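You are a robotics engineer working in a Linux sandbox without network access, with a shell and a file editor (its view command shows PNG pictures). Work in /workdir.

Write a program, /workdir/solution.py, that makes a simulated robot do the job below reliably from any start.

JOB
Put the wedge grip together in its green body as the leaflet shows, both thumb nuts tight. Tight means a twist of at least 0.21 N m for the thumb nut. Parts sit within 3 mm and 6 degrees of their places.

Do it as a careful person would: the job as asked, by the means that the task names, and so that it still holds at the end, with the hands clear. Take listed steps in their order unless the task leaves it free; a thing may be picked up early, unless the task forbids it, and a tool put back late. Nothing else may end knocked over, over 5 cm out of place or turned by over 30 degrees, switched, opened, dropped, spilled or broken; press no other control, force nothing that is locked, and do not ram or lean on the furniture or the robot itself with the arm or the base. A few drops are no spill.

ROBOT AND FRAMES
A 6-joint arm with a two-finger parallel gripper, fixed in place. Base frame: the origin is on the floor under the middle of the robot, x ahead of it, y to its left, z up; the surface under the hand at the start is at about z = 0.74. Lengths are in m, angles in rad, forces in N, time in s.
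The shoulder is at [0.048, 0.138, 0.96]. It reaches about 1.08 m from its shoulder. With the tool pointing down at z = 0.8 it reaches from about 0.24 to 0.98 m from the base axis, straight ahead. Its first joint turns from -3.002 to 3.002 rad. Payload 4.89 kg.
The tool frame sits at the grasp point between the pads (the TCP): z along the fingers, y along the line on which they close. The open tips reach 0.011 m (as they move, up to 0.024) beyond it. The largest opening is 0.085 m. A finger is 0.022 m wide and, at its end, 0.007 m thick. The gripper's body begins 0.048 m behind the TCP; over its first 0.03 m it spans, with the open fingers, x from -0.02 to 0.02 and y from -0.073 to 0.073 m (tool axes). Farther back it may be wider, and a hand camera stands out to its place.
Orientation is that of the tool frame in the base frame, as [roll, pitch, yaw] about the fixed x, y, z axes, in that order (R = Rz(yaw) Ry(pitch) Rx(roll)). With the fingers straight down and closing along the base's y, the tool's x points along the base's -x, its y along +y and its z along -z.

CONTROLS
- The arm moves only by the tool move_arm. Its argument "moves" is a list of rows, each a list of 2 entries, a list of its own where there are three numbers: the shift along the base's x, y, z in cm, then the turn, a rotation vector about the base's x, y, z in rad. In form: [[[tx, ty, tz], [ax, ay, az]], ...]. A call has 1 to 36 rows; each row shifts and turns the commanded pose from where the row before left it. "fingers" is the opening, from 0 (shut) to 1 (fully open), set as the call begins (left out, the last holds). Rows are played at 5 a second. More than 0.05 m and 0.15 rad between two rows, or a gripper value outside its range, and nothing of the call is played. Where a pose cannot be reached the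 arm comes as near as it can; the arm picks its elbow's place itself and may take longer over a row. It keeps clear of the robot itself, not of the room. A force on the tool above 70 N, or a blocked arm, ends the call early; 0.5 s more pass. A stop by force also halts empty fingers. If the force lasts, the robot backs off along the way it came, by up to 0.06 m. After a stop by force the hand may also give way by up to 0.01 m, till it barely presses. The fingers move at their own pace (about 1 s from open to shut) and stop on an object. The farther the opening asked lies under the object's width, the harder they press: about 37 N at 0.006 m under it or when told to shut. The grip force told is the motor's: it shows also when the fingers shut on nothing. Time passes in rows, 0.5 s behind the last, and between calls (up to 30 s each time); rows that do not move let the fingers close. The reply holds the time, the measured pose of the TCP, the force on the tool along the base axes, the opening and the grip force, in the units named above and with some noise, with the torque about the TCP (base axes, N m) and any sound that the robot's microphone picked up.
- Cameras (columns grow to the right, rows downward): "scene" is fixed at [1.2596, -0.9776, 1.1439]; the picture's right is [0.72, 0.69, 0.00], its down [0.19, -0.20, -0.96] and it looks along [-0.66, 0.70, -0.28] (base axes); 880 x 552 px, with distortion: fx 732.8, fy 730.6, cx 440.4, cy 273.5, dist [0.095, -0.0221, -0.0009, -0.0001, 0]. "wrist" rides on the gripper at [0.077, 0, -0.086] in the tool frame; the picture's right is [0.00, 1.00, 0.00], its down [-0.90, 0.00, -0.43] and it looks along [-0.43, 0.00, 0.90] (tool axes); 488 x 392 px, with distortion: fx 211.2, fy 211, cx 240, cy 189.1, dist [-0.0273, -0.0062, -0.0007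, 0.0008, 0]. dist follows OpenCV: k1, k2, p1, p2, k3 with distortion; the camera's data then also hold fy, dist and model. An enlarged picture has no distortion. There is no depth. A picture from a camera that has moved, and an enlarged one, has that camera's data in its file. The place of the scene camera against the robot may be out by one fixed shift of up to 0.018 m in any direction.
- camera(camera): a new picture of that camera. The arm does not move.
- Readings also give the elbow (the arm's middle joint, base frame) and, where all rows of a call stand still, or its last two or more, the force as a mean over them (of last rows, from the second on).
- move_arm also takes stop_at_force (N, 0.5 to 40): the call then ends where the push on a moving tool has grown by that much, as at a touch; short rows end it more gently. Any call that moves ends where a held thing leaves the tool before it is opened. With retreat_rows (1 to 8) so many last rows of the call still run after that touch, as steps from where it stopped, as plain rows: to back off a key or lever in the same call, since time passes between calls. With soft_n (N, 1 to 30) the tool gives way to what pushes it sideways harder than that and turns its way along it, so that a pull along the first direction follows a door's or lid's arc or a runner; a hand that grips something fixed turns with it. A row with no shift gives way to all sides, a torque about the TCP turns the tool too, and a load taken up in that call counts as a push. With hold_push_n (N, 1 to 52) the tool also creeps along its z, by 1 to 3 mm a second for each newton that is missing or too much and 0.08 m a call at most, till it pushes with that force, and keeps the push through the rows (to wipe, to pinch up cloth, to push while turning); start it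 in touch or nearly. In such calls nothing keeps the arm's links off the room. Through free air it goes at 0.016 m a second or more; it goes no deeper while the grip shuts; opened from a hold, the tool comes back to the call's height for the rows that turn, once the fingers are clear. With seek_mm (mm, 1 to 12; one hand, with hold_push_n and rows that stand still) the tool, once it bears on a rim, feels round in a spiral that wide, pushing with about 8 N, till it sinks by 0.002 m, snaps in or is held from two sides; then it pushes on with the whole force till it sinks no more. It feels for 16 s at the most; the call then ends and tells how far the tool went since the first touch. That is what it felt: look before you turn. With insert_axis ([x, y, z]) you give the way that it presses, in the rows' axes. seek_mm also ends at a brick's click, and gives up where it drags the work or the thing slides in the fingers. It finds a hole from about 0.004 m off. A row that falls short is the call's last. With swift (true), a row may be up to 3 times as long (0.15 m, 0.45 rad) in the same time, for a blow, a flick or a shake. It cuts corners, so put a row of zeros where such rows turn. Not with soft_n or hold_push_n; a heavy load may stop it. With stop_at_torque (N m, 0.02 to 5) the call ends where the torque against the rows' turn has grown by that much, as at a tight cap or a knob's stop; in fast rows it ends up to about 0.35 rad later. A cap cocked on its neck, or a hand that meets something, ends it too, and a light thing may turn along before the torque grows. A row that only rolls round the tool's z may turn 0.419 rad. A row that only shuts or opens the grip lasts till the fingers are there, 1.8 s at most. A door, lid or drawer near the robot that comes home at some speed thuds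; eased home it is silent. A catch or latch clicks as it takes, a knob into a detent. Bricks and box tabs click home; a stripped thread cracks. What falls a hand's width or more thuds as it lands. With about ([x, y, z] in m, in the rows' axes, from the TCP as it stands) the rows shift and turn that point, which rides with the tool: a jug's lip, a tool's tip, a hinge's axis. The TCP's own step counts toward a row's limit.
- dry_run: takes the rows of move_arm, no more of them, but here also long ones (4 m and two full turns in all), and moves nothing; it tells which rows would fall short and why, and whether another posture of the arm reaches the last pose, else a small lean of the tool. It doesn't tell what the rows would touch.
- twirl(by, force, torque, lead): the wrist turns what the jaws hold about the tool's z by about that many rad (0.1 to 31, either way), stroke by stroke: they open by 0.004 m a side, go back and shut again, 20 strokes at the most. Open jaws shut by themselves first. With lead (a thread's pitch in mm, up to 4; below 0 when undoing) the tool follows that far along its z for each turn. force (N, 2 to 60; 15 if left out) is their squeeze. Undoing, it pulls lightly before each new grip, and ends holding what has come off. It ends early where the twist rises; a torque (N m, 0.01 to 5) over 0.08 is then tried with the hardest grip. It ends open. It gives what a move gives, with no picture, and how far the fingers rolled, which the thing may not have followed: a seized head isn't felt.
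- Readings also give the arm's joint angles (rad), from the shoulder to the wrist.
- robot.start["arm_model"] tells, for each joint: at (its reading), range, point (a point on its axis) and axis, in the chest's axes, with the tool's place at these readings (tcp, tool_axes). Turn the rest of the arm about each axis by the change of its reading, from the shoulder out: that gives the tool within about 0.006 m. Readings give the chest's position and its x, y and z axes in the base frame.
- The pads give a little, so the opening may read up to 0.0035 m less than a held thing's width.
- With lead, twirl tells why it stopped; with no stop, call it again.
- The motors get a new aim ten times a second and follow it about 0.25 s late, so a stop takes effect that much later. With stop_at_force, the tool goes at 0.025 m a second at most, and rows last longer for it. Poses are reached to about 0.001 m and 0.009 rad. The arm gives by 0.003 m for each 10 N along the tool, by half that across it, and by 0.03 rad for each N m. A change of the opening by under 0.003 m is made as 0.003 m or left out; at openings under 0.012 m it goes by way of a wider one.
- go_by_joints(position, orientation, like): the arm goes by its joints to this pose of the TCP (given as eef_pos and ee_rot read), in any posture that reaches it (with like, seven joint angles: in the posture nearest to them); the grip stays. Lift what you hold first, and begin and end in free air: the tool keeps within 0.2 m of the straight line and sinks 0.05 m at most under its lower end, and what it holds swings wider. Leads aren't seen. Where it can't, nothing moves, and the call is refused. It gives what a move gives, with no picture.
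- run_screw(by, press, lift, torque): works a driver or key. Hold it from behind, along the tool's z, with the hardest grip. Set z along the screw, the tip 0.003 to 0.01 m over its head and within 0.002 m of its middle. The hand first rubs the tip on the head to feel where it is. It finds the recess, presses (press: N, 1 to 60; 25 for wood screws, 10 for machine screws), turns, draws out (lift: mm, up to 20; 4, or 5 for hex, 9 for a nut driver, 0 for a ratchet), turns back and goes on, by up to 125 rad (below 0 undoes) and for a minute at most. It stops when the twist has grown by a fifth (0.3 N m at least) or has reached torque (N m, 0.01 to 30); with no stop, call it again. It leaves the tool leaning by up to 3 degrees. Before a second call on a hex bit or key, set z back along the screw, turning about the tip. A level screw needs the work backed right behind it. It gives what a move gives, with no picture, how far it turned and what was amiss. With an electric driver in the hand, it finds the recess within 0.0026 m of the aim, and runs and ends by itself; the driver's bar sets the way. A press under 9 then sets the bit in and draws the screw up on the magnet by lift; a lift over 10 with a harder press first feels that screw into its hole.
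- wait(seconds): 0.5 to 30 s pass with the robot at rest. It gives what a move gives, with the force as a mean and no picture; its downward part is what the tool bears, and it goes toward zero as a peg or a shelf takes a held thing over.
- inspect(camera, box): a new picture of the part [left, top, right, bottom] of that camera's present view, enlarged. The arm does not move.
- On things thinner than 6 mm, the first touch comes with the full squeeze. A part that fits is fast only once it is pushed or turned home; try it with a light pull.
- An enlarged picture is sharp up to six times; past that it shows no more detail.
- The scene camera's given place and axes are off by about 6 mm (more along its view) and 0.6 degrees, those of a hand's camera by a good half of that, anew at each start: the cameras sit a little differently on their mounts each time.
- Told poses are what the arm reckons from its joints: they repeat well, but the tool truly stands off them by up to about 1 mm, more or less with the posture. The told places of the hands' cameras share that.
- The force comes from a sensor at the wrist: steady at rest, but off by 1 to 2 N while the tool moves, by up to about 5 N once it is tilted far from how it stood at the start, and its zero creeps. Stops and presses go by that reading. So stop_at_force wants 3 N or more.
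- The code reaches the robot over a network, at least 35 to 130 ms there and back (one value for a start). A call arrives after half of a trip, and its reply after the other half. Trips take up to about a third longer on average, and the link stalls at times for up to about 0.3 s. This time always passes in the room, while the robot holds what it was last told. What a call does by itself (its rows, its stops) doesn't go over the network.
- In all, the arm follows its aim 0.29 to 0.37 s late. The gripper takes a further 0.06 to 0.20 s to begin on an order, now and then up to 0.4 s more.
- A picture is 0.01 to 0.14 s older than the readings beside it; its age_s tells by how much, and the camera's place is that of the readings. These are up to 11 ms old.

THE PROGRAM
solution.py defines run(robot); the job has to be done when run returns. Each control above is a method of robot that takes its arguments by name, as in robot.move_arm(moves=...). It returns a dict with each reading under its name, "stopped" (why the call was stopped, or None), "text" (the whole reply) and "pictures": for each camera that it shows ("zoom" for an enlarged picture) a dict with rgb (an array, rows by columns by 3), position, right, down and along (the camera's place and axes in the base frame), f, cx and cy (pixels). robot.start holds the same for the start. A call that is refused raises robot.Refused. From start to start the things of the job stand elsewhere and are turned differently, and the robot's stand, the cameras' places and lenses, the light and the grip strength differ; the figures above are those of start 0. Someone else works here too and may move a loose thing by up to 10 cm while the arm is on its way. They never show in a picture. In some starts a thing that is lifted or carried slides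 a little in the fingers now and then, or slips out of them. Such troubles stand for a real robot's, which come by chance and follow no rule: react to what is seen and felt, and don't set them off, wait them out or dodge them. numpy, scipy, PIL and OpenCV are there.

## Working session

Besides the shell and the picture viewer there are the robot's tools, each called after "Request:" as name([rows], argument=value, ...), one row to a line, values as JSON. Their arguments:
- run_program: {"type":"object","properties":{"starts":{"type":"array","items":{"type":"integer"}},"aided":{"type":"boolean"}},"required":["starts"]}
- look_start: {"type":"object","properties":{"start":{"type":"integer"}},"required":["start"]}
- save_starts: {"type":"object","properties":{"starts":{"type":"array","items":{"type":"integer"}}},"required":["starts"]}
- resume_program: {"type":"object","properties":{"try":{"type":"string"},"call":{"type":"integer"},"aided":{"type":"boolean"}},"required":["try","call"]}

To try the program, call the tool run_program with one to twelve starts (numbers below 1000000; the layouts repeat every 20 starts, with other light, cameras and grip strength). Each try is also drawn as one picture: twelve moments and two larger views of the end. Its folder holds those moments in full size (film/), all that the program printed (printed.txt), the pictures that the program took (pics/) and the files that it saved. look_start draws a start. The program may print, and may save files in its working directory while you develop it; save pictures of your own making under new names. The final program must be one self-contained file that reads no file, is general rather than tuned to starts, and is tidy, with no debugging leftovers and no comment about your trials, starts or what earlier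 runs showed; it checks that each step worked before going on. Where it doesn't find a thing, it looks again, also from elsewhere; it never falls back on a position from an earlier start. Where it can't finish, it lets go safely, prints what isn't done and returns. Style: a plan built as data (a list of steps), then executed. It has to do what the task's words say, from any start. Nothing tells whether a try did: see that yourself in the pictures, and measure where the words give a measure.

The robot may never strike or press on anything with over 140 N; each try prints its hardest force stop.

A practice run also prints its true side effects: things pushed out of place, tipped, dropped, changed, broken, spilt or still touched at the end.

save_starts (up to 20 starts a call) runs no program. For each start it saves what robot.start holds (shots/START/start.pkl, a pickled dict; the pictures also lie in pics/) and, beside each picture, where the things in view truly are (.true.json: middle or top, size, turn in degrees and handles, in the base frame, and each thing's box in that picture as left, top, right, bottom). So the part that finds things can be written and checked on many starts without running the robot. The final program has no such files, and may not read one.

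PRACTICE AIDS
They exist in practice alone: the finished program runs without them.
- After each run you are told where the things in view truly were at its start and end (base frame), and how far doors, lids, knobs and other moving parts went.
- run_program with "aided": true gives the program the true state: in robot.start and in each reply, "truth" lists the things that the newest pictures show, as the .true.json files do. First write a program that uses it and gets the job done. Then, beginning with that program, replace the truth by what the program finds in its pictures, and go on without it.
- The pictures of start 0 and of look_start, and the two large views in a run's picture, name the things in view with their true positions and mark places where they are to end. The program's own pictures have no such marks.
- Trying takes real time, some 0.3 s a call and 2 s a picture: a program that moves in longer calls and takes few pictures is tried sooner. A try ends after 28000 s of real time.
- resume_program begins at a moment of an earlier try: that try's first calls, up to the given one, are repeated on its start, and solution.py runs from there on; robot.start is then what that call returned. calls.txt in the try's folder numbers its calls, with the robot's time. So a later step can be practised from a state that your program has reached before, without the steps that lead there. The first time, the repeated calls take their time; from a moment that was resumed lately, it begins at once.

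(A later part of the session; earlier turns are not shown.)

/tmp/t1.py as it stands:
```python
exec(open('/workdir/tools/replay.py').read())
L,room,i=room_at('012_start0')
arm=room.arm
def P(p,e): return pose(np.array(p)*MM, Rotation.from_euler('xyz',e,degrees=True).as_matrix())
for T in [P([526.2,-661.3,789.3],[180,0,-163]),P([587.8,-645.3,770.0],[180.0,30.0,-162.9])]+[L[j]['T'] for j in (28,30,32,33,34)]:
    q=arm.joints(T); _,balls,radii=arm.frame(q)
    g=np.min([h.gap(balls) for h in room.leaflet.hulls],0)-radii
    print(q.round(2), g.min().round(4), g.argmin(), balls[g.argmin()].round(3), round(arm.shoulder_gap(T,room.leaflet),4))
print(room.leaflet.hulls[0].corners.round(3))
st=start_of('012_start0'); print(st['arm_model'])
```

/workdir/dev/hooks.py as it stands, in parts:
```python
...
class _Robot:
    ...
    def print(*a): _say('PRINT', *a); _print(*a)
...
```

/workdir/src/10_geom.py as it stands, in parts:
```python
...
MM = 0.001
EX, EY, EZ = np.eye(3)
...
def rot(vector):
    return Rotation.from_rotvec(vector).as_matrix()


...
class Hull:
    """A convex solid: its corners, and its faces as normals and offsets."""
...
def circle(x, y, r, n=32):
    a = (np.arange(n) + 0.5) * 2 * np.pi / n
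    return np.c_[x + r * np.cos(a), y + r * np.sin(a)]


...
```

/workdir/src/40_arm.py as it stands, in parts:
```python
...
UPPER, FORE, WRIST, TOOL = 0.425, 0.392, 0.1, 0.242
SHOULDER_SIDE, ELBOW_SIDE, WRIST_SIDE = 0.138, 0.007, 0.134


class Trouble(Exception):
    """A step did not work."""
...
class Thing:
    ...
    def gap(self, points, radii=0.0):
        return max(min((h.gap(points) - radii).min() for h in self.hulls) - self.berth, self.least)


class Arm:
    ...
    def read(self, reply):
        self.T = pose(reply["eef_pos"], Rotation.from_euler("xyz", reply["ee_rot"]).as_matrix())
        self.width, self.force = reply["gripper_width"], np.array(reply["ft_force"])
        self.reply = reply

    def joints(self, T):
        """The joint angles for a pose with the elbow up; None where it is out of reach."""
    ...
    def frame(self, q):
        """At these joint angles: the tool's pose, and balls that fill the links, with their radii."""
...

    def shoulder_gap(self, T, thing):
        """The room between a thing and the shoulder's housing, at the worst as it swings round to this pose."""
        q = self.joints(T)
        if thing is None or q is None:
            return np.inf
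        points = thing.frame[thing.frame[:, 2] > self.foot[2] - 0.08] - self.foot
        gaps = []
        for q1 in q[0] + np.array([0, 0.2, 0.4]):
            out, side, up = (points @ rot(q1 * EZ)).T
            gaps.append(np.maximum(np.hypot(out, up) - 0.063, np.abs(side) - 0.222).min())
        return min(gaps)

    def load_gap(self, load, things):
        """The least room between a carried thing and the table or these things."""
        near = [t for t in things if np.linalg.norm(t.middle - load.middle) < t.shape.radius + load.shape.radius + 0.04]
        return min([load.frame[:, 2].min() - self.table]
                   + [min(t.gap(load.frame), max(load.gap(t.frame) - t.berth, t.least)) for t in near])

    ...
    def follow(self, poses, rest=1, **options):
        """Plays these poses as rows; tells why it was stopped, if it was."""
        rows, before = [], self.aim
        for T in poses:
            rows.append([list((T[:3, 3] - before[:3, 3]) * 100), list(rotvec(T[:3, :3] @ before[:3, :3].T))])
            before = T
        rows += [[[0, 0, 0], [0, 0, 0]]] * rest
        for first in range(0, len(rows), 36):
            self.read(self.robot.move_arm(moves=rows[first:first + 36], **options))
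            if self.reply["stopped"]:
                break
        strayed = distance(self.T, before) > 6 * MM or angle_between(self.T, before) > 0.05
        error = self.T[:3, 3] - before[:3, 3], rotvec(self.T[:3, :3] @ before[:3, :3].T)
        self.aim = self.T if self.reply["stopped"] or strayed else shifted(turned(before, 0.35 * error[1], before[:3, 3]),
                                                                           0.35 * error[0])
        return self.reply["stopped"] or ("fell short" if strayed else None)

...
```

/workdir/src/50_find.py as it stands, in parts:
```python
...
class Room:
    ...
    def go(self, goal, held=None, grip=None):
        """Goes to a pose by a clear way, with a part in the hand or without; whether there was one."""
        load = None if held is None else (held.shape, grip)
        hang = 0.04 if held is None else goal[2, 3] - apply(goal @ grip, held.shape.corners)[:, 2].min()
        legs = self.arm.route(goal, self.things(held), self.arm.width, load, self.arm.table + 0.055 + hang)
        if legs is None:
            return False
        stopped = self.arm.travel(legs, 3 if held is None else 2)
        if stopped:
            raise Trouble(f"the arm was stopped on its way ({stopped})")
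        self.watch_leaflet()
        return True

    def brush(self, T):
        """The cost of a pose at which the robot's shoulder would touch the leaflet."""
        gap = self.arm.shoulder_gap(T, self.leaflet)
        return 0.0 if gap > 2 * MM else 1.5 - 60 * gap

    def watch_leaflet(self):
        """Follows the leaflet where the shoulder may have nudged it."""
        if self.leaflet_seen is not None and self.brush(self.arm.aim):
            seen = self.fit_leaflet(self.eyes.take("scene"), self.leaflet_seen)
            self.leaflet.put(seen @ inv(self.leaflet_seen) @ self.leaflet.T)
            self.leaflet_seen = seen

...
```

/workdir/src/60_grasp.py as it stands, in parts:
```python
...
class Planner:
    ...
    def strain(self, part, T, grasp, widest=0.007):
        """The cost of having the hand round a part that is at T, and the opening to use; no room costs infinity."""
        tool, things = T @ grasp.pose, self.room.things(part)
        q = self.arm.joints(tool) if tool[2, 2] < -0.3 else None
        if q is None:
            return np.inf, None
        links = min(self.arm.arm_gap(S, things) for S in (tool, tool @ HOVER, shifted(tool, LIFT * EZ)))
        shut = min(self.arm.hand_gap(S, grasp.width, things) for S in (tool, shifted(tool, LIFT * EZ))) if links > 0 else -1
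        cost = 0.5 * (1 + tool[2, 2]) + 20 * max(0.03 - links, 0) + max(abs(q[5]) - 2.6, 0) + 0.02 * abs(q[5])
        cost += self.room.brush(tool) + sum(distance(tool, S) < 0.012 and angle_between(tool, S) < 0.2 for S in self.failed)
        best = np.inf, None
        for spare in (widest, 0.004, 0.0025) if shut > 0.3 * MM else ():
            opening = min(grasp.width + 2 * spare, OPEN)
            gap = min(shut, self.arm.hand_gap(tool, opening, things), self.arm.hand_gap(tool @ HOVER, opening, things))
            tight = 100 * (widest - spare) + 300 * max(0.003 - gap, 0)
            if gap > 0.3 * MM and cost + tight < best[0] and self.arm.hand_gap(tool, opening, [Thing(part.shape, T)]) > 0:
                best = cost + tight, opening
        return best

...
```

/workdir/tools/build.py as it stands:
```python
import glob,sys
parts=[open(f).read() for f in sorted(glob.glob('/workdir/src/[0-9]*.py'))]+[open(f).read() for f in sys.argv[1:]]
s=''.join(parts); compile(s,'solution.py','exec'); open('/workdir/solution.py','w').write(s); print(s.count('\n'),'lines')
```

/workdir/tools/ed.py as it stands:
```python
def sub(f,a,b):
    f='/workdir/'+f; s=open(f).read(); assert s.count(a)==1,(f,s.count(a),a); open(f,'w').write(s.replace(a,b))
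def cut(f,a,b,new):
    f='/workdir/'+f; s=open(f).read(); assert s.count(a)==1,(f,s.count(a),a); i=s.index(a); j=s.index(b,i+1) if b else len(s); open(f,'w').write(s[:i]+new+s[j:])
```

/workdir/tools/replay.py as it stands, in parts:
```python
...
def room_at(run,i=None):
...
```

```bash
cd /workdir && export OMP_NUM_THREADS=1 && cat tools/ed.py && cat > /tmp/e.py <<'EOF'
exec(open('/workdir/tools/ed.py').read())
cut('src/40_arm.py', '    def shoulder_gap(self', '    def load_gap(self', '''    def shoulder_gap(self, T, thing):
        """The room between a thing and the shoulder's housing, at this pose or as it swings round to it."""
        q = self.joints(T)
        if thing is None or q is None:
            return np.inf
        return min(HOUSING.gap((thing.frame - self.foot) @ rot((q[0] + before) * EZ) @ rot(lean * EY)).min()
                   for before, lean in ((0, q[1]), (0.2, 0), (0.4, 0)))

''')
sub('src/40_arm.py', '''WRIST_SIDE = 0.138, 0.007, 0.134
''', '''WRIST_SIDE = 0.138, 0.007, 0.134
HOUSING = Hull([(x, y, z) for x, z in circle(0, 0, 0.063, 16) for y in (0, 0.222)]
               + [(x, y, 0.18) for x, y in circle(0, SHOULDER_SIDE, 0.052, 16)])
''')
sub('src/50_find.py', '''        load = None if held is None else (held.shape, grip)
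''', '''        self.watch_leaflet()
        load = None if held is None else (held.shape, grip)
''')
sub('src/50_find.py', '''        self.watch_leaflet()
        return True
''', '''        return True
''')
sub('src/50_find.py', "self.leaflet_seen is not None and self.brush(self.arm.aim):", "self.leaflet_seen is not None and self.arm.shoulder_gap(self.arm.aim, self.leaflet) < 0.012:")
sub('src/50_find.py', "return 0.0 if gap > 2 * MM else 1.5 - 60 * gap", "return 0.0 if gap > 2 * MM else 0.8 - 100 * gap")
sub('src/60_grasp.py', "20 * max(0.03 - links, 0) +", "20 * max(0.03 - links, 0) + 100 * max(0.006 - links, 0) +")
EOF
python /tmp/e.py; python tools/build.py dev/hooks.py; python /tmp/t1.py | head -7
cat > /tmp/t2.py <<'EOF'
exec(open('/workdir/tools/replay.py').read())
L,room,i=room_at('012_start2')
arm=room.arm
for q1 in np.arange(-0.6,-1.8,-0.1):
    T=arm.frame(np.array([q1,.57,.95,1.48,1.77,1.76]))[0]
    print(round(q1,2), round(arm.shoulder_gap(T,room.leaflet),4))
EOF
python /tmp/t2.py
```

```text
def sub(f,a,b):
    f='/workdir/'+f; s=open(f).read(); assert s.count(a)==1,(f,s.count(a),a); open(f,'w').write(s.replace(a,b))
def cut(f,a,b,new):
    f='/workdir/'+f; s=open(f).read(); assert s.count(a)==1,(f,s.count(a),a); i=s.index(a); j=s.index(b,i+1) if b else len(s); open(f,'w').write(s[:i]+new+s[j:])
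1853 lines
[-1.12  0.95  1.08  2.03  1.57 -1.42] 0.0081 9 [ 0.231 -0.037  1.036] -0.0126
[-1.2   1.    1.15  2.2   1.05 -1.48] 0.0076 9 [ 0.229 -0.053  1.032] -0.0119
[-0.99  0.7   1.57  2.57  1.76 -2.6 ] 0.027 7 [0.211 0.02  1.038] 0.0086
[-1.06  0.72  1.25  2.28  1.74 -2.66] 0.0228 7 [0.213 0.008 1.037] -0.0009
[-1.29  0.68  1.31  2.04  1.38 -1.28] 0.024 5 [ 0.205 -0.006  1.017] -0.0077
[-0.92  0.75  1.47  2.5   1.78 -2.52] 0.0254 8 [0.218 0.02  1.046] 0.0119
[-1.24  0.91  1.17  2.11  1.04 -1.53] 0.0148 7 [ 0.217 -0.031  1.023] -0.0101
-0.6 0.0255
-0.7 0.0126
-0.8 0.0024
-0.9 -0.0054
-1.0 -0.0086
-1.1 -0.0127
-1.2 -0.0147
-1.3 -0.0151
-1.4 -0.0137
-1.5 -0.0136
-1.6 -0.0137
-1.7 -0.0136
-1.8 -0.0137
```

```bash
cd /workdir && export OMP_NUM_THREADS=1 && sed -i 's/+ \[(x, y, 0.18) for x, y/+ [(x, y, 0.12) for x, y/' src/40_arm.py && python tools/build.py dev/hooks.py; python /tmp/t1.py | head -7; python /tmp/t2.py | head -6
```

```text
1853 lines
[-1.12  0.95  1.08  2.03  1.57 -1.42] 0.0081 9 [ 0.231 -0.037  1.036] 0.0003
[-1.2   1.    1.15  2.2   1.05 -1.48] 0.0076 9 [ 0.229 -0.053  1.032] -0.0021
[-0.99  0.7   1.57  2.57  1.76 -2.6 ] 0.027 7 [0.211 0.02  1.038] 0.0198
[-1.06  0.72  1.25  2.28  1.74 -2.66] 0.0228 7 [0.213 0.008 1.037] 0.0118
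[-1.29  0.68  1.31  2.04  1.38 -1.28] 0.024 5 [ 0.205 -0.006  1.017] -0.0043
[-0.92  0.75  1.47  2.5   1.78 -2.52] 0.0254 8 [0.218 0.02  1.046] 0.0243
[-1.24  0.91  1.17  2.11  1.04 -1.53] 0.0148 7 [ 0.217 -0.031  1.023] -0.0032
-0.6 0.0353
-0.7 0.022
-0.8 0.011
-0.9 0.003
-1.0 -0.0037
-1.1 -0.0079
```

```bash
cd /workdir && export OMP_NUM_THREADS=1 && sed -i 's/+ \[(x, y, 0.12) for x, y/+ [(x, y, 0.13) for x, y/' src/40_arm.py && python tools/build.py dev/hooks.py
```

```text
1853 lines
```

Request:
run_program(starts=[0,1,2,3], aided=true)

```text
start 0: the program ran to its end; ended at 963 s after 359 calls; force stops 0; side effects: none; picture: runs/014_start0/film.png
truly, at the start (base frame, m): pusher block middle [0.538, -0.658, 0.757], turned 17.0 degrees; jaw carrier middle [0.588, -0.563, 0.765], turned -89.0 degrees; toothed jaw middle [0.765, -0.528, 0.759], turned 28.0 degrees; jaw carrier middle [0.49, -0.193, 0.757], turned -106.0 degrees; toothed jaw middle [0.411, -0.489, 0.759], turned 159.0 degrees; guide pin middle [0.5, -0.055, 0.773], turned 90.0 degrees; keeper plate middle [0.672, -0.045, 0.76], turned -90.0 degrees; guide pin middle [0.5, 0.005, 0.773], turned 90.0 degrees; keeper plate middle [0.598, -0.045, 0.76], turned 90.0 degrees; thumb nut middle [0.66, 0.065, 0.758], turned 90.0 degrees; thumb nut middle [0.596, 0.082, 0.758], turned 50.0 degrees; blue t-shirt middle [0.539, 0.233, 0.79], its own corners (two of the hem, then the upper outer ends) [[0.497, 0.137, 0.746], [0.515, 0.168, 0.745], [0.579, 0.137, 0.774], [0.565, 0.138, 0.748]], the middle of its top edge [0.56, 0.289, 0.825], 12% lying open; laundry tub middle [0.545, 0.238, 0.78], turned 90.0 degrees; pin board middle [0.59, 0.005, 0.754], turned 90.0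 degrees
truly, at the end (base frame, m): pusher block middle [0.569, -0.25, 0.773], turned -90.0 degrees; jaw carrier middle [0.61, -0.285, 0.773], turned -90.0 degrees; toothed jaw middle [0.611, -0.265, 0.779], turned -90.0 degrees; jaw carrier middle [0.61, -0.215, 0.773], turned 90.0 degrees; toothed jaw middle [0.61, -0.236, 0.779], turned 90.0 degrees; guide pin middle [0.61, -0.282, 0.781], turned 28.0 degrees; keeper plate middle [0.61, -0.309, 0.793], turned -90.0 degrees; guide pin middle [0.61, -0.218, 0.781], turned 14.0 degrees; keeper plate middle [0.61, -0.191, 0.793], turned 90.0 degrees; thumb nut middle [0.61, -0.172, 0.806], turned -14.0 degrees; thumb nut middle [0.61, -0.328, 0.806], turned 75.0 degrees; grip body middle [0.599, -0.25, 0.774], turned 90.0 degrees; jaw board middle [0.599, -0.505, 0.744], turned 91.0 degrees; wedge grip leaflet middle [0.34, -0.207, 0.873], turned 91.0 degrees; pin board middle [0.59, 0.005, 0.754], turned 90.0 degrees
the wedge grip is together

start 1: the program ran to its end; ended at 1063 s after 424 calls; force stops 0; side effects: none; picture: runs/014_start1/film.png
truly, at the start (base frame, m): pusher block middle [0.774, -0.042, 0.757], turned -31.0 degrees; jaw carrier middle [0.887, 0.086, 0.765], turned -38.0 degrees; toothed jaw middle [0.868, 0.017, 0.767], turned -162.0 degrees; jaw carrier middle [0.9, 0.237, 0.765], turned -8.0 degrees; toothed jaw middle [0.823, 0.053, 0.767], turned -99.0 degrees; guide pin middle [0.463, 0.385, 0.773], turned 135.0 degrees; keeper plate middle [0.578, 0.514, 0.76], turned -45.0 degrees; guide pin middle [0.421, 0.428, 0.773], turned 135.0 degrees; keeper plate middle [0.525, 0.462, 0.76], turned 135.0 degrees; thumb nut middle [0.512, 0.567, 0.758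], turned 161.0 degrees; thumb nut middle [0.428, 0.52, 0.758], turned 135.0 degrees; blue t-shirt middle [0.286, 0.617, 0.79], its own corners (two of the hem, then the upper outer ends) [[0.325, 0.519, 0.746], [0.316, 0.553, 0.745], [0.383, 0.577, 0.774], [0.372, 0.569, 0.748]], the middle of its top edge [0.262, 0.671, 0.825], 12% lying open; laundry tub middle [0.288, 0.624, 0.78], turned 135.0 degrees; pin board middle [0.484, 0.492, 0.754], turned 135.0 degrees; wedge grip leaflet middle [0.47, 0.138, 0.873], turned 136.0 degrees
truly, at the end (base frame, m): pusher block middle [0.65, 0.297, 0.773], turned -45.0 degrees; jaw carrier middle [0.704, 0.301, 0.773], turned -45.0 degrees; toothed jaw middle [0.669, 0.336, 0.779], turned 135.0 degrees; jaw carrier middle [0.654, 0.35, 0.773], turned 135.0 degrees; toothed jaw middle [0.69, 0.315, 0.779], turned -45.0 degrees; guide pin middle [0.656, 0.348, 0.781], turned 63.0 degrees; keeper plate middle [0.721, 0.284, 0.793], turned -45.0 degrees; guide pin middle [0.702, 0.303, 0.781], turned 58.0 degrees; keeper plate middle [0.637, 0.367, 0.793], turned 135.0 degrees; thumb nut middle [0.624, 0.381, 0.806], turned 93.0 degrees; thumb nut middle [0.734, 0.27, 0.806], turned 121.0 degrees; grip body middle [0.671, 0.318, 0.774], turned 135.0 degrees; jaw board middle [0.849, 0.131, 0.744], turned 142.0 degrees; wedge grip leaflet middle [0.47, 0.138, 0.873], turned 136.0 degrees; pin board middle [0.484, 0.492, 0.754], turned 135.0 degrees
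pusher block: the fingers shut to 0.000 m on the pusher block
pusher block: the pusher block was not where it had been seen
left thumb nut: the arm was stopped on its way (stopped in row 11: the held thing left the tool; the commanded pose is now the measured one)
left thumb nut: the arm was stopped on its way (stopped in row 7: the held thing left the tool; the commanded pose is now the measured one)
left thumb nut: the arm was stopped on its way (stopped in row 7: the held thing left the tool; the commanded pose is now the measured one)
left thumb nut: the arm was stopped on its way (stopped in row 13: the held thing left the tool; the commanded pose is now the measured one)
the wedge grip is together

start 2: the program ran to its end; ended at 954 s after 365 calls; force stops 0; side effects: none; picture: runs/014_start2/film.png
truly, at the start (base frame, m): pusher block middle [0.517, -0.286, 0.75], turned -176.0 degrees; jaw carrier middle [0.578, -0.463, 0.765], turned -90.0 degrees; toothed jaw middle [0.402, -0.391, 0.759], turned 98.0 degrees; jaw carrier middle [0.675, -0.388, 0.765], turned -74.0 degrees; toothed jaw middle [0.612, -0.576, 0.759], turned 103.0 degrees; guide pin middle [0.5, 0.045, 0.773], turned 90.0 degrees; keeper plate middle [0.672, 0.055, 0.76], turned -90.0 degrees; guide pin middle [0.5, 0.105, 0.773], turned 90.0 degrees; keeper plate middle [0.598, 0.055, 0.76], turned 90.0 degrees; thumb nut middle [0.645, 0.177, 0.758], turned -102.0 degrees; thumb nut middle [0.564, 0.181, 0.758], turned 103.0 degrees; grip body middle [0.599, -0.15, 0.774], turned 90.0 degrees; pin board middle [0.59, 0.105, 0.754], turned 90.0 degrees; wedge grip leaflet middle [0.331, -0.121, 0.873], turned 92.0 degrees
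truly, at the end (base frame, m): pusher block middle [0.569, -0.15, 0.773], turned -90.0 degrees; jaw carrier middle [0.611, -0.185, 0.773], turned -90.0 degrees; toothed jaw middle [0.611, -0.164, 0.779], turned -90.0 degrees; jaw carrier middle [0.61, -0.115, 0.773], turned 90.0 degrees; toothed jaw middle [0.61, -0.136, 0.779], turned 90.0 degrees; guide pin middle [0.611, -0.182, 0.781], turned 15.0 degrees; keeper plate middle [0.61, -0.209, 0.793], turned -90.0 degrees; guide pin middle [0.61, -0.118, 0.781], turned 2.0 degrees; keeper plate middle [0.611, -0.091, 0.793], turned 90.0 degrees; thumb nut middle [0.61, -0.072, 0.806], turned 134.0 degrees; thumb nut middle [0.61, -0.228, 0.806], turned 106.0 degrees; grip body middle [0.6, -0.15, 0.774], turned 90.0 degrees; jaw board middle [0.59, -0.405, 0.744], turned 90.0 degrees; wedge grip leaflet middle [0.337, -0.121, 0.873], turned 91.0 degrees; pin board middle [0.59, 0.105, 0.754], turned 90.0 degrees
pusher block: there is no clear way to the pusher block
the wedge grip is together

start 3: the program ran to its end; ended at 906 s after 350 calls; force stops 0; side effects: none; picture: runs/014_start3/film.png
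truly, at the start (base frame, m): pusher block middle [0.688, 0.195, 0.765], turned 124.0 degrees; jaw carrier middle [0.786, 0.118, 0.765], turned -56.0 degrees; toothed jaw middle [0.576, 0.206, 0.759], turned -139.0 degrees; jaw carrier middle [0.942, 0.171, 0.759], turned 47.0 degrees; toothed jaw middle [0.798, 0.223, 0.767], turned -75.0 degrees; guide pin middle [0.357, 0.421, 0.773], turned 135.0 degrees; keeper plate middle [0.472, 0.55, 0.76], turned -45.0 degrees; guide pin middle [0.315, 0.463, 0.773], turned 135.0 degrees; keeper plate middle [0.419, 0.497, 0.76], turned 135.0 degrees; thumb nut middle [0.394, 0.605, 0.758], turned 116.0 degrees; thumb nut middle [0.33, 0.567, 0.758], turned 91.0 degrees; wedge grip leaflet middle [0.371, 0.171, 0.873], turned 134.0 degrees; grip body middle [0.565, 0.353, 0.774], turned 135.0 degrees; jaw board middle [0.764, 0.172, 0.744], turned 124.0 degrees
truly, at the end (base frame, m): pusher block middle [0.544, 0.332, 0.773], turned 135.0 degrees; jaw carrier middle [0.598, 0.335, 0.773], turned -45.0 degrees; toothed jaw middle [0.583, 0.35, 0.779], turned -45.0 degrees; jaw carrier middle [0.549, 0.385, 0.773], turned 135.0 degrees; toothed jaw middle [0.563, 0.371, 0.779], turned 135.0 degrees; guide pin middle [0.596, 0.337, 0.781], turned 42.0 degrees; keeper plate middle [0.615, 0.319, 0.793], turned -46.0 degrees; guide pin middle [0.551, 0.383, 0.781], turned 46.0 degrees; keeper plate middle [0.531, 0.402, 0.793], turned 135.0 degrees; thumb nut middle [0.518, 0.416, 0.806], turned 50.0 degrees; thumb nut middle [0.628, 0.305, 0.806], turned -40.0 degrees; grip body middle [0.565, 0.353, 0.774], turned 135.0 degrees; jaw board middle [0.764, 0.172, 0.744], turned 124.0 degrees; wedge grip leaflet middle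 [0.371, 0.171, 0.873], turned 134.0 degrees; pin board middle [0.378, 0.527, 0.754], turned 135.0 degrees
pusher block: the pusher block has shifted too far in the fingers
right jaw carrier: there is no clear way to the jaw carrier
the wedge grip is together
```

```bash
cd /workdir; awk '/STEP right thumb nut/{f=1} f' runs/014_start1/trace.txt | sed -e 's/move_arm //' -e 's/, /,/g' | grep -v "^      " | cut -c1-210
```

```text
STEP right thumb nut # 278
  choose [0.8s #278] cost 0.01 seats True w 29 open 43 rel 37 pick [512.2,567.1,779.6][180.0,-0.0,-125.9] end [624.1,380.6,828.5][180.0,-0.1,-165.0]
  choose [0.7s #278] cost 0.02 seats True w 29 open 43 rel 37 pick [428.0,519.4,779.8][180.0,0.0,-89.0] end [624.1,380.6,828.5][180.0,-0.1,-165.0]
    #279 12  t 454.3 [501.6,577.2,837.5] F [-0.3,-0.5,-0.3] w 0.0524 0.0 
  examine [0.0s #280] True thumb nut [512.8,566.7,757.5][-0.0,-0.0,26.3] views [126] [0.91] err[0.8,-0.3,-0.5] yaw 161.0 tilt 0
    #281 3 {'fingers': 0.504} t 456.2 [501.7,577.1,837.5] F [0.1,-0.3,-0.5] w 0.0436 0.0 
    #282 17  t 460.4 [512.9,565.9,838.5] F [0.1,0.0,-0.7] w 0.0436 0.0 
  examine [0.1s #283] True thumb nut [512.1,567.8,757.5][0.0,-0.0,25.7] views [126,127] [0.32,0.91] err[0.1,0.8,-0.5] yaw 161.0 tilt 0
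    #284 2  t 461.6 [511.7,567.2,839.5] F [0.4,0.0,-0.8] w 0.0436 0.0 
    #285 16 {'stop_at_force': 6} t 465.5 [512.0,567.3,779.7] F [0.2,-0.1,-0.2] w 0.0436 0.1 
    #286 5 {'fingers': 0.0} t 467.6 [512.0,567.3,779.8] F [0.6,0.4,-0.4] w 0.0288 23.6 
    #287 12 {'stop_at_force': 18} t 470.7 [512.3,567.5,818.3] F [-0.1,-0.3,-1.5] w 0.0288 24.0 
  take [0.5s #287] cost 0.01 seats True w 29 open 43 rel 37 pick [512.1,567.8,779.6][180.0,0.0,-124.3] end [624.1,380.6,828.5][180.0,-0.1,-165.0]
    #288 12  t 474.1 [623.7,380.3,855.0] F [-0.2,-0.2,-1.4] w 0.0288 23.8 
  reckon_body [0.2s #289] [671.6,318.1,740.0][0.1,0.0,135.0] 0.75
  look_at_grip [0.4s #291] grip [0.1,0.6,21.2][180.0,0.3,178.8] views [129,130] [0.88,0.83] err[0.4,0.8,-0.2] yaw 121.0 tilt 0
    #292 2  t 475.9 [623.5,380.6,843.7] F [-0.2,-0.4,-1.2] w 0.0288 23.8 
  reckon_body [0.2s #293] [671.7,318.0,740.0][0.1,0.0,135.0] 0.74
  look_at_grip [0.4s #295] grip [-0.2,0.2,21.2][-179.8,0.2,179.1] views [132,133] [0.89,0.88] err[0.5,0.8,-0.5] yaw 121.0 tilt 0
    #296 2  t 477.8 [623.6,380.6,843.7] F [-0.1,-0.3,-1.3] w 0.0288 23.5 
    #297 6 {'stop_at_force': 8} t 479.5 [623.8,380.7,835.1] F [-0.3,0.3,0.6] w 0.0284 23.6 stopped in row 5: the force on the tool changed by as much as was asked; the commanded pose now lies on the row's line,
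  insert [1.2s #297] height 7.4
    #298 twirl 0 {'by': 31,'torque': 0.3,'lead': 1.25} t 545.7 [624.1,381.1,831.2] F [0.2,-0.2,-0.8] w 0.0431 0.0  fingers rolled: 18.151 strokes: 7
    #299 twirl 0 {'by': 31,'torque': 0.3,'lead': 1.25} t 609.3 [624.1,380.5,828.7] F [0.3,-0.2,-0.7] w 0.0425 0.1  fingers rolled: 15.708 strokes: 6
    #300 twirl 0 {'by': 31,'torque': 0.3,'lead': 1.25} t 645.9 [623.9,380.4,828.9] F [0.3,-0.6,-0.5] w 0.0425 0.1 the twist at the wrist rose to the torque asked for fingers rolled: 4.276 strokes: 4
    #301 8 {'stop_at_force': 12} t 648.2 [624.1,380.2,854.1] F [-0.4,0.0,-1.0] w 0.0425 0.0 
    #302 3  t 649.5 [623.8,380.4,884.6] F [0.2,-0.2,-0.7] w 0.0425 0.0 
  SEAT right thumb nut off [0.3,0.2,-0.3] deg 2.2 views [134,135] err[-0.3,-0.2,0.2] yaw 93.0 tilt 0
STEP left thumb nut # 304
  choose [0.7s #304] cost 0.02 seats True w 29 open 43 rel 37 pick [428.0,519.4,779.8][180.0,0.0,-89.0] end [734.4,270.4,828.7][-179.9,-0.0,-165.0]
    #305 15  t 654.3 [436.6,500.0,853.6] F [0.2,-0.2,-0.4] w 0.0425 0.0 
  examine [0.0s #306] True thumb nut [428.3,519.6,757.5][0.0,0.0,-0.0] views [136] [0.91] err[0.3,-0.4,-0.5] yaw 135.0 tilt 0
    #307 24  t 660.1 [428.3,518.5,838.9] F [0.3,-0.5,-0.5] w 0.0425 0.0 
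  examine [0.1s #308] True thumb nut [427.7,520.4,757.5][0.0,0.0,-0.1] views [136,137] [0.38,0.92] err[-0.3,0.4,-0.5] yaw 135.0 tilt 0
    #309 2  t 661.4 [427.6,519.6,838.7] F [0.5,-0.5,-0.9] w 0.0425 0.1 
    #310 16 {'stop_at_force': 6} t 665.3 [427.7,519.8,778.9] F [0.1,0.2,-1.1] w 0.0425 0.1 
    #311 5 {'fingers': 0.0} t 667.4 [427.7,519.8,779.0] F [-0.2,-0.2,-0.5] w 0.0299 23.7 
    #312 12 {'stop_at_force': 18} t 670.4 [427.6,519.4,818.7] F [0.1,-0.6,-1.5] w 0.0299 23.6 
  take [0.5s #312] cost 0.02 seats True w 29 open 43 rel 37 pick [427.7,520.4,779.6][180.0,0.0,-90.1] end [734.4,270.4,828.7][-179.9,-0.0,-165.0]
    #313 19  t 673.5 [615.2,407.5,867.5] F [0.3,0.1,-0.1] w 0.0 18.1 stopped in row 11: the held thing left the tool; the commanded pose is now the measured one heard: thud
  insert TROUBLE the arm was stopped on its way (stopped in row 11: the held thing left the tool; the commanded pose is now the measured one)
PRINT left thumb nut: the arm was stopped on its way (stopped in row 11: the held thing left the tool; the commanded pose is now the measured one)
    #314 3  t 674.8 [615.1,407.5,867.5] F [-0.1,-0.2,0.0] w 0.0 18.1 
    #315 12 {'stop_at_force': 10} t 677.9 [615.0,407.4,907.1] F [0.3,-0.3,-0.7] w 0.0 17.9 
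    #316 8 {'fingers': 1.0} t 681.4 [615.0,407.4,907.0] F [0.5,-0.5,-0.5] w 0.0851 0.0 
    #317 4  t 683.0 [606.9,399.2,940.5] F [0.0,-0.2,-0.3] w 0.0851 0.1 
    #320 11  t 686.3 [477.5,406.6,870.5] F [-1.3,0.4,0.0] w 0.0851 0.0 
  search [2.5s #322] pics 142 body [671.7,318.0,740.0][0.1,0.0,135.0] leaf [469.5,137.9,740.0][0.0,-0.0,136.4] boards [-1,1] clutter ['tub','washing'] scene True
  recover [2.5s #322] 
  choose [1.2s #322] cost 0.59 seats False w 29 open 43 rel 43 pick [567.8,443.6,780.0][180.0,0.0,-48.5] end [752.4,456.8,772.5][-180.0,0.0,-148.7]
    #323 7  t 692.1 [598.0,433.4,870.3] F [-1.2,-0.4,-0.3] w 0.0851 0.0 
  examine [0.0s #324] True thumb nut [563.8,448.0,759.4][2.1,1.5,6.3] views [142] [0.9] err[0.8,-0.0,0.4] yaw 111.0 tilt 3
    #325 5 {'fingers': 0.504} t 694.5 [597.9,433.4,870.3] F [-1.2,-0.4,-0.2] w 0.0431 0.1 
    #326 23  t 700.0 [569.3,441.3,841.3] F [0.3,-0.6,-0.5] w 0.0431 0.1 
  examine [0.1s #327] True thumb nut [563.5,447.4,759.6][2.2,1.7,6.0] views [142,143] [0.46,0.89] err[0.5,-0.6,0.6] yaw 111.0 tilt 3
    #328 2  t 701.3 [569.3,440.4,841.1] F [0.6,-0.3,-0.3] w 0.0431 0.0 
    #329 16 {'stop_at_force': 6} t 705.2 [567.7,442.0,781.0] F [0.6,-0.7,0.0] w 0.0431 0.1 
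    #330 5 {'fingers': 0.0} t 707.3 [567.8,442.0,781.2] F [0.0,-0.5,0.0] w 0.0288 24.1 
    #331 12 {'stop_at_force': 18} t 710.4 [567.8,441.8,820.4] F [0.2,-0.5,-1.6] w 0.0288 24.3 
  take [0.5s #331] cost 0.59 seats False w 29 open 43 rel 43 pick [567.1,442.6,781.4][179.6,2.8,-54.1] end [752.4,456.8,772.5][-180.0,0.0,-148.7]
    #332 23  t 712.4 [618.5,450.7,829.1] F [-0.7,0.3,-0.3] w 0.0 18.2 stopped in row 7: the held thing left the tool; the commanded pose is now the measured one
  set_down TROUBLE the arm was stopped on its way (stopped in row 7: the held thing left the tool; the commanded pose is now the measured one)
PRINT left thumb nut: the arm was stopped on its way (stopped in row 7: the held thing left the tool; the commanded pose is now the measured one)
    #333 3  t 713.7 [618.8,451.1,828.8] F [-0.2,-0.1,-0.3] w 0.0 18.3 
    #334 12 {'stop_at_force': 10} t 716.9 [618.3,450.6,868.3] F [0.0,-0.2,-0.7] w 0.0 17.8 
    #335 8 {'fingers': 1.0} t 720.5 [618.3,450.7,868.3] F [0.3,-0.2,-0.7] w 0.0851 0.0 
    #336 6  t 722.6 [618.5,454.4,957.9] F [0.8,-0.3,-0.4] w 0.0851 0.1 
    #339 13  t 726.3 [528.2,413.0,915.6] F [-1.1,0.0,0.6] w 0.0851 0.0 
  search [3.0s #341] pics 148 body [671.7,318.0,740.0][0.1,0.0,135.0] leaf [469.5,137.9,740.0][0.0,-0.0,136.4] boards [-1,1] clutter ['tub','washing'] scene True
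  recover [3.0s #341] 
  choose [0.7s #341] cost 0.20 seats True w 29 open 43 rel 37 pick [622.8,432.1,772.4][180.0,0.0,125.6] end [734.4,270.4,828.7][-179.9,-0.0,-165.0]
    #342 6  t 731.9 [627.9,436.8,867.8] F [-1.2,0.2,0.6] w 0.0851 0.1 
  examine [0.8s #343] True thumb nut [621.8,431.8,754.9][13.4,-19.7,10.6] views [148] [0.58] err[1.8,-2.2,-2.1] yaw 47.0 tilt 138
  choose [3.6s #343] cost 0.88 seats False w 29 open 43 rel 43 pick [611.7,428.7,776.5][-155.7,-12.6,-52.9] end [759.3,455.0,773.8][180.0,-15.0,121.3]
    #344 5 {'fingers': 0.504} t 738.7 [627.9,436.9,867.9] F [-1.0,-0.1,0.6] w 0.0429 0.1 
    #345 15  t 742.5 [585.3,423.3,829.4] F [-1.9,-0.5,0.2] w 0.0429 0.0 
  examine [0.7s #346] True thumb nut [624.1,431.8,751.7][9.1,-17.1,11.4] views [148,149] [0.26,0.57] err[4.1,-2.2,-5.3] yaw 47.0 tilt 138
    #347 2  t 744.5 [589.7,430.5,828.6] F [-1.7,-0.2,0.1] w 0.0429 0.0 
    #348 17 {'stop_at_force': 6} t 748.6 [615.6,430.4,773.9] F [-2.0,-0.2,0.6] w 0.0429 0.0 
    #349 5 {'fingers': 0.0} t 750.7 [615.5,430.4,773.9] F [-2.4,0.0,0.7] w 0.0299 24.0 
    #350 12 {'stop_at_force': 18} t 753.8 [615.6,430.1,813.5] F [-2.1,0.1,-0.7] w 0.0299 24.2 
  take [5.5s #350] cost 0.88 seats False w 29 open 43 rel 43 pick [614.7,430.6,773.8][-160.1,-15.1,-52.5] end [759.3,455.0,773.8][180.0,-15.0,121.3]
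    #351 36  t 762.1 [749.0,456.6,823.5] F [1.0,0.2,-1.3] w 0.0299 23.7 
    #352 7  t 764.2 [759.1,455.0,798.1] F [0.9,-0.5,-1.4] w 0.0299 23.9 
  look_at_grip [0.4s #354] grip [-1.7,0.0,23.8][-180.0,14.8,-179.9] views [150,151] [0.2,0.18] err[-2.2,3.8,-5.3] yaw -145.0 tilt 142
    #355 2  t 765.9 [759.2,455.1,794.1] F [0.7,0.3,-1.1] w 0.0299 23.8 
    #356 12 {'stop_at_force': 4} t 767.9 [758.5,455.2,774.8] F [0.6,0.1,-0.7] w 0.0299 23.8 stopped in row 7: the force on the tool changed by as much as was asked; the commanded pose now lies on the row's line
    #357 3 {'fingers': 0.504} t 769.6 [758.5,455.2,774.8] F [0.9,-0.1,-0.5] w 0.0431 0.1 
    #358 8 {'stop_at_force': 12} t 771.9 [761.9,449.7,800.1] F [1.2,0.0,-0.7] w 0.0431 0.1 
    #359 3  t 773.2 [766.1,443.3,828.8] F [1.1,-0.3,-0.2] w 0.0431 0.0 
  set_down [0.9s #359] 
  choose [1.0s #359] cost 0.00 seats True w 29 open 43 rel 37 pick [756.2,459.0,773.5][180.0,-0.0,-148.6] end [734.4,270.4,828.7][-179.9,-0.0,-165.0]
    #360 6  t 776.3 [751.0,472.2,832.4] F [0.4,-0.1,-0.6] w 0.0431 0.0 
  examine [0.3s #361] True thumb nut [755.7,458.7,750.5][-180.0,-0.0,-157.5] views [152] [0.84] err[0.7,-0.3,0.5] yaw -142.0 tilt 180
  choose [2.1s #361] cost 2.00 seats False w 29 open 43 rel 43 pick [760.7,446.6,766.3][180.0,45.0,-67.5] end [764.8,445.9,767.5][180.0,-45.0,121.3]
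    #362 28  t 785.4 [777.1,406.7,809.0] F [2.7,-0.2,-0.5] w 0.0431 0.1 
  examine [0.1s #363] True thumb nut [754.8,459.4,750.5][180.0,0.0,-158.1] views [152,153] [0.29,0.92] err[-0.2,0.4,0.5] yaw -142.0 tilt 180
    #364 2  t 786.7 [775.2,407.8,808.8] F [2.4,0.2,0.3] w 0.0431 0.1 
    #365 16 {'stop_at_force': 6} t 790.6 [760.3,447.2,766.6] F [2.6,-0.1,0.1] w 0.0431 0.0 
    #366 5 {'fingers': 0.0} t 792.7 [760.3,447.1,766.7] F [2.2,0.2,0.3] w 0.0275 24.1 
    #367 12 {'stop_at_force': 18} t 795.8 [760.2,446.9,805.9] F [2.1,0.3,-1.0] w 0.0275 23.8 
  take [3.1s #367] cost 2.00 seats False w 29 open 43 rel 43 pick [759.7,447.2,766.3][-180.0,45.0,-68.1] end [764.8,445.9,767.5][180.0,-45.0,121.3]
    #368 36  t 798.0 [762.5,446.7,822.6] F [1.7,0.7,0.1] w 0.0 18.8 stopped in row 7: the held thing left the tool; the commanded pose is now the measured one
  set_down TROUBLE the arm was stopped on its way (stopped in row 7: the held thing left the tool; the commanded pose is now the measured one)
PRINT left thumb nut: the arm was stopped on its way (stopped in row 7: the held thing left the tool; the commanded pose is now the measured one)
    #369 3  t 799.3 [762.5,446.7,822.5] F [1.7,0.3,-0.1] w 0.0 19.6 
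    #370 12 {'stop_at_force': 10} t 802.5 [762.2,446.7,861.6] F [2.3,0.1,-0.5] w 0.0 18.5 
    #371 8 {'fingers': 1.0} t 806.0 [762.2,446.7,861.5] F [2.2,-0.2,-0.3] w 0.0851 0.0 
    #372 9  t 808.6 [761.1,450.6,958.4] F [0.1,0.4,-0.8] w 0.0851 0.0 
    #375 8  t 811.2 [761.9,309.7,870.8] F [0.5,0.6,-0.3] w 0.0851 0.0 
  search [1.7s #377] pics 158 body [671.7,318.0,740.0][0.1,0.0,135.0] leaf [469.5,137.9,740.0][0.0,-0.0,136.4] boards [-1,1] clutter ['tub','washing'] scene True
  recover [1.8s #377] 
  choose [1.5s #377] cost 1.95 seats False w 29 open 43 rel 43 pick [746.1,440.6,766.4][-180.0,-45.0,105.9] end [748.5,472.8,767.5][-180.0,45.0,121.3]
    #378 16  t 818.3 [772.4,453.2,826.8] F [0.5,-0.5,-0.7] w 0.0851 0.1 
  examine [0.1s #379] True thumb nut [741.8,453.4,750.5][180.0,-0.0,-166.0] views [158] [0.83] err[-0.2,-0.6,0.5] yaw -151.0 tilt 180
    #380 5 {'fingers': 0.504} t 820.8 [772.4,453.2,826.8] F [0.5,-0.6,-0.7] w 0.0429 0.1 
    #381 36  t 829.1 [755.9,399.0,809.2] F [1.6,-0.4,0.1] w 0.0429 0.0 
    #382 1  t 830.0 [755.4,399.2,808.4] F [1.8,-0.2,-0.3] w 0.0429 0.0 
  examine [0.1s #383] True thumb nut [742.5,453.9,750.5][180.0,0.0,-166.3] views [158,159] [0.42,0.78] err[0.5,-0.1,0.5] yaw -151.0 tilt 180
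    #384 2  t 831.3 [755.7,400.3,808.3] F [1.8,-0.5,-0.2] w 0.0429 0.0 
    #385 16 {'stop_at_force': 6} t 835.2 [745.5,440.6,766.4] F [1.1,-0.3,0.2] w 0.0429 0.1 
    #386 5 {'fingers': 0.0} t 837.5 [745.5,440.5,766.5] F [1.6,-0.6,0.0] w 0.0279 24.4 
    #387 12 {'stop_at_force': 18} t 840.6 [745.3,440.8,806.1] F [2.1,-0.2,-0.8] w 0.0279 24.1 
  take [0.8s #387] cost 1.95 seats False w 29 open 43 rel 43 pick [745.6,441.2,766.3][180.0,-45.0,103.7] end [748.5,472.8,767.5][-180.0,45.0,121.3]
    #388 26  t 843.9 [732.2,444.2,793.8] F [0.4,-0.6,-0.8] w 0.0 18.1 stopped in row 13: the held thing left the tool; the commanded pose is now the measured one
  set_down TROUBLE the arm was stopped on its way (stopped in row 13: the held thing left the tool; the commanded pose is now the measured one)
PRINT left thumb nut: the arm was stopped on its way (stopped in row 13: the held thing left the tool; the commanded pose is now the measured one)
    #389 3  t 845.2 [732.2,444.4,793.8] F [0.1,-0.4,-0.5] w 0.0 18.1 
    #390 12 {'stop_at_force': 10} t 848.3 [732.0,444.4,833.8] F [-0.3,0.0,-1.3] w 0.0 18.2 
    #391 8 {'fingers': 1.0} t 851.9 [732.0,444.4,833.7] F [-0.5,0.1,-1.0] w 0.0851 0.1 
    #392 6  t 853.9 [727.3,454.7,940.3] F [-0.4,-0.4,-0.6] w 0.0851 0.1 
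    #395 10  t 856.8 [605.1,496.6,870.8] F [-1.6,0.0,-0.2] w 0.0851 0.0 
  search [1.8s #397] pics 164 body [671.7,318.0,740.0][0.1,0.0,135.0] leaf [469.5,137.9,740.0][0.0,-0.0,136.4] boards [-1,1] clutter ['tub','washing'] scene True
  recover [1.8s #397] 
  choose [1.1s #397] cost 0.00 seats True w 29 open 43 rel 37 pick [728.9,400.1,772.6][-180.0,0.0,-149.6] end [734.4,270.4,828.7][-179.9,-0.0,-165.0]
    #398 10  t 862.5 [723.3,413.4,830.6] F [-0.2,0.1,0.5] w 0.0851 0.1 
  examine [0.0s #399] True thumb nut [729.6,400.6,750.5][-0.0,-0.0,1.4] views [164] [0.92] err[0.6,-0.4,0.5] yaw 166.0 tilt 0
    #400 5 {'fingers': 0.504} t 865.2 [723.2,413.4,830.6] F [-0.4,-0.2,0.1] w 0.0429 0.0 
    #401 16  t 869.3 [730.1,399.5,832.5] F [-0.2,-0.1,-0.2] w 0.0429 0.1 
  examine [0.1s #402] True thumb nut [729.2,400.6,750.5][0.0,-0.0,1.3] views [164,165] [0.67,0.89] err[0.2,-0.4,0.5] yaw 166.0 tilt 0
    #403 2  t 870.6 [729.3,400.5,833.0] F [0.1,-0.2,-0.6] w 0.0429 0.1 
    #404 17 {'stop_at_force': 6} t 874.7 [729.5,400.3,771.8] F [0.1,-0.2,0.2] w 0.0429 0.2 
    #405 5 {'fingers': 0.0} t 876.8 [729.5,400.3,772.0] F [0.3,-0.4,0.8] w 0.0299 24.1 
    #406 12 {'stop_at_force': 18} t 879.9 [729.3,400.3,811.9] F [-0.1,-0.3,-1.3] w 0.0299 23.9 
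  take [0.6s #406] cost 0.00 seats True w 29 open 43 rel 37 pick [729.2,400.6,772.7][-180.0,0.0,-148.7] end [734.4,270.4,828.7][-179.9,-0.0,-165.0]
    #407 9  t 882.6 [734.1,270.9,854.5] F [0.0,-0.2,-0.4] w 0.0299 24.0 
  reckon_body [0.1s #408] [671.6,317.7,739.9][0.1,0.1,135.0] 0.77
  look_at_grip [0.3s #410] grip [-0.1,0.2,21.5][-180.0,-0.2,180.0] views [167,168] [0.9,0.85] err[0.0,0.0,-0.0] yaw 150.0 tilt 0
    #411 2  t 884.4 [734.3,270.0,843.9] F [0.1,0.3,-1.3] w 0.0299 23.5 
  reckon_body [0.2s #412] [671.7,318.1,739.8][0.1,0.1,135.0] 0.81
  look_at_grip [0.4s #414] grip [0.2,0.4,21.8][-180.0,-0.2,-179.9] views [170,171] [0.92,0.78] err[-0.0,0.3,0.1] yaw 150.0 tilt 0
    #415 2  t 886.2 [734.4,270.0,843.6] F [-0.2,-0.2,-1.4] w 0.0299 24.1 
    #416 6 {'stop_at_force': 8} t 887.7 [734.5,270.2,835.3] F [-0.5,0.2,0.5] w 0.0299 24.3 stopped in row 5: the force on the tool changed by as much as was asked; the commanded pose now lies on the row's line,
  insert [1.2s #416] height 7.1
    #417 twirl 0 {'by': 31,'torque': 0.3,'lead': 1.25} t 954.9 [734.4,270.3,832.9] F [0.2,0.0,0.0] w 0.0451 0.1  fingers rolled: 18.326 strokes: 7
    #418 twirl 0 {'by': 31,'torque': 0.3,'lead': 1.25} t 1020.2 [734.4,270.3,830.5] F [-0.2,0.6,-0.7] w 0.0451 0.1  fingers rolled: 15.882 strokes: 6
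    #419 twirl 0 {'by': 31,'torque': 0.3,'lead': 1.25} t 1057.6 [734.2,270.2,830.0] F [0.2,0.6,-0.1] w 0.0455 0.1 the twist at the wrist rose to the torque asked for fingers rolled: 4.189 strokes: 4
    #420 8 {'stop_at_force': 12} t 1059.9 [734.1,270.3,855.7] F [-0.2,0.0,-0.2] w 0.0455 0.2 
    #421 3  t 1061.2 [733.9,270.3,885.2] F [-0.2,0.3,0.0] w 0.0455 0.0 
  SEAT left thumb nut off [0.0,-0.0,-0.1] deg 0.7 views [172,173] err[0.3,0.5,0.3] yaw 121.0 tilt 0
    #424 5  t 1063.2 [733.8,270.2,965.3] F [-0.4,0.2,-0.8] w 0.0455 0.1 
PRINT the wedge grip is together
```

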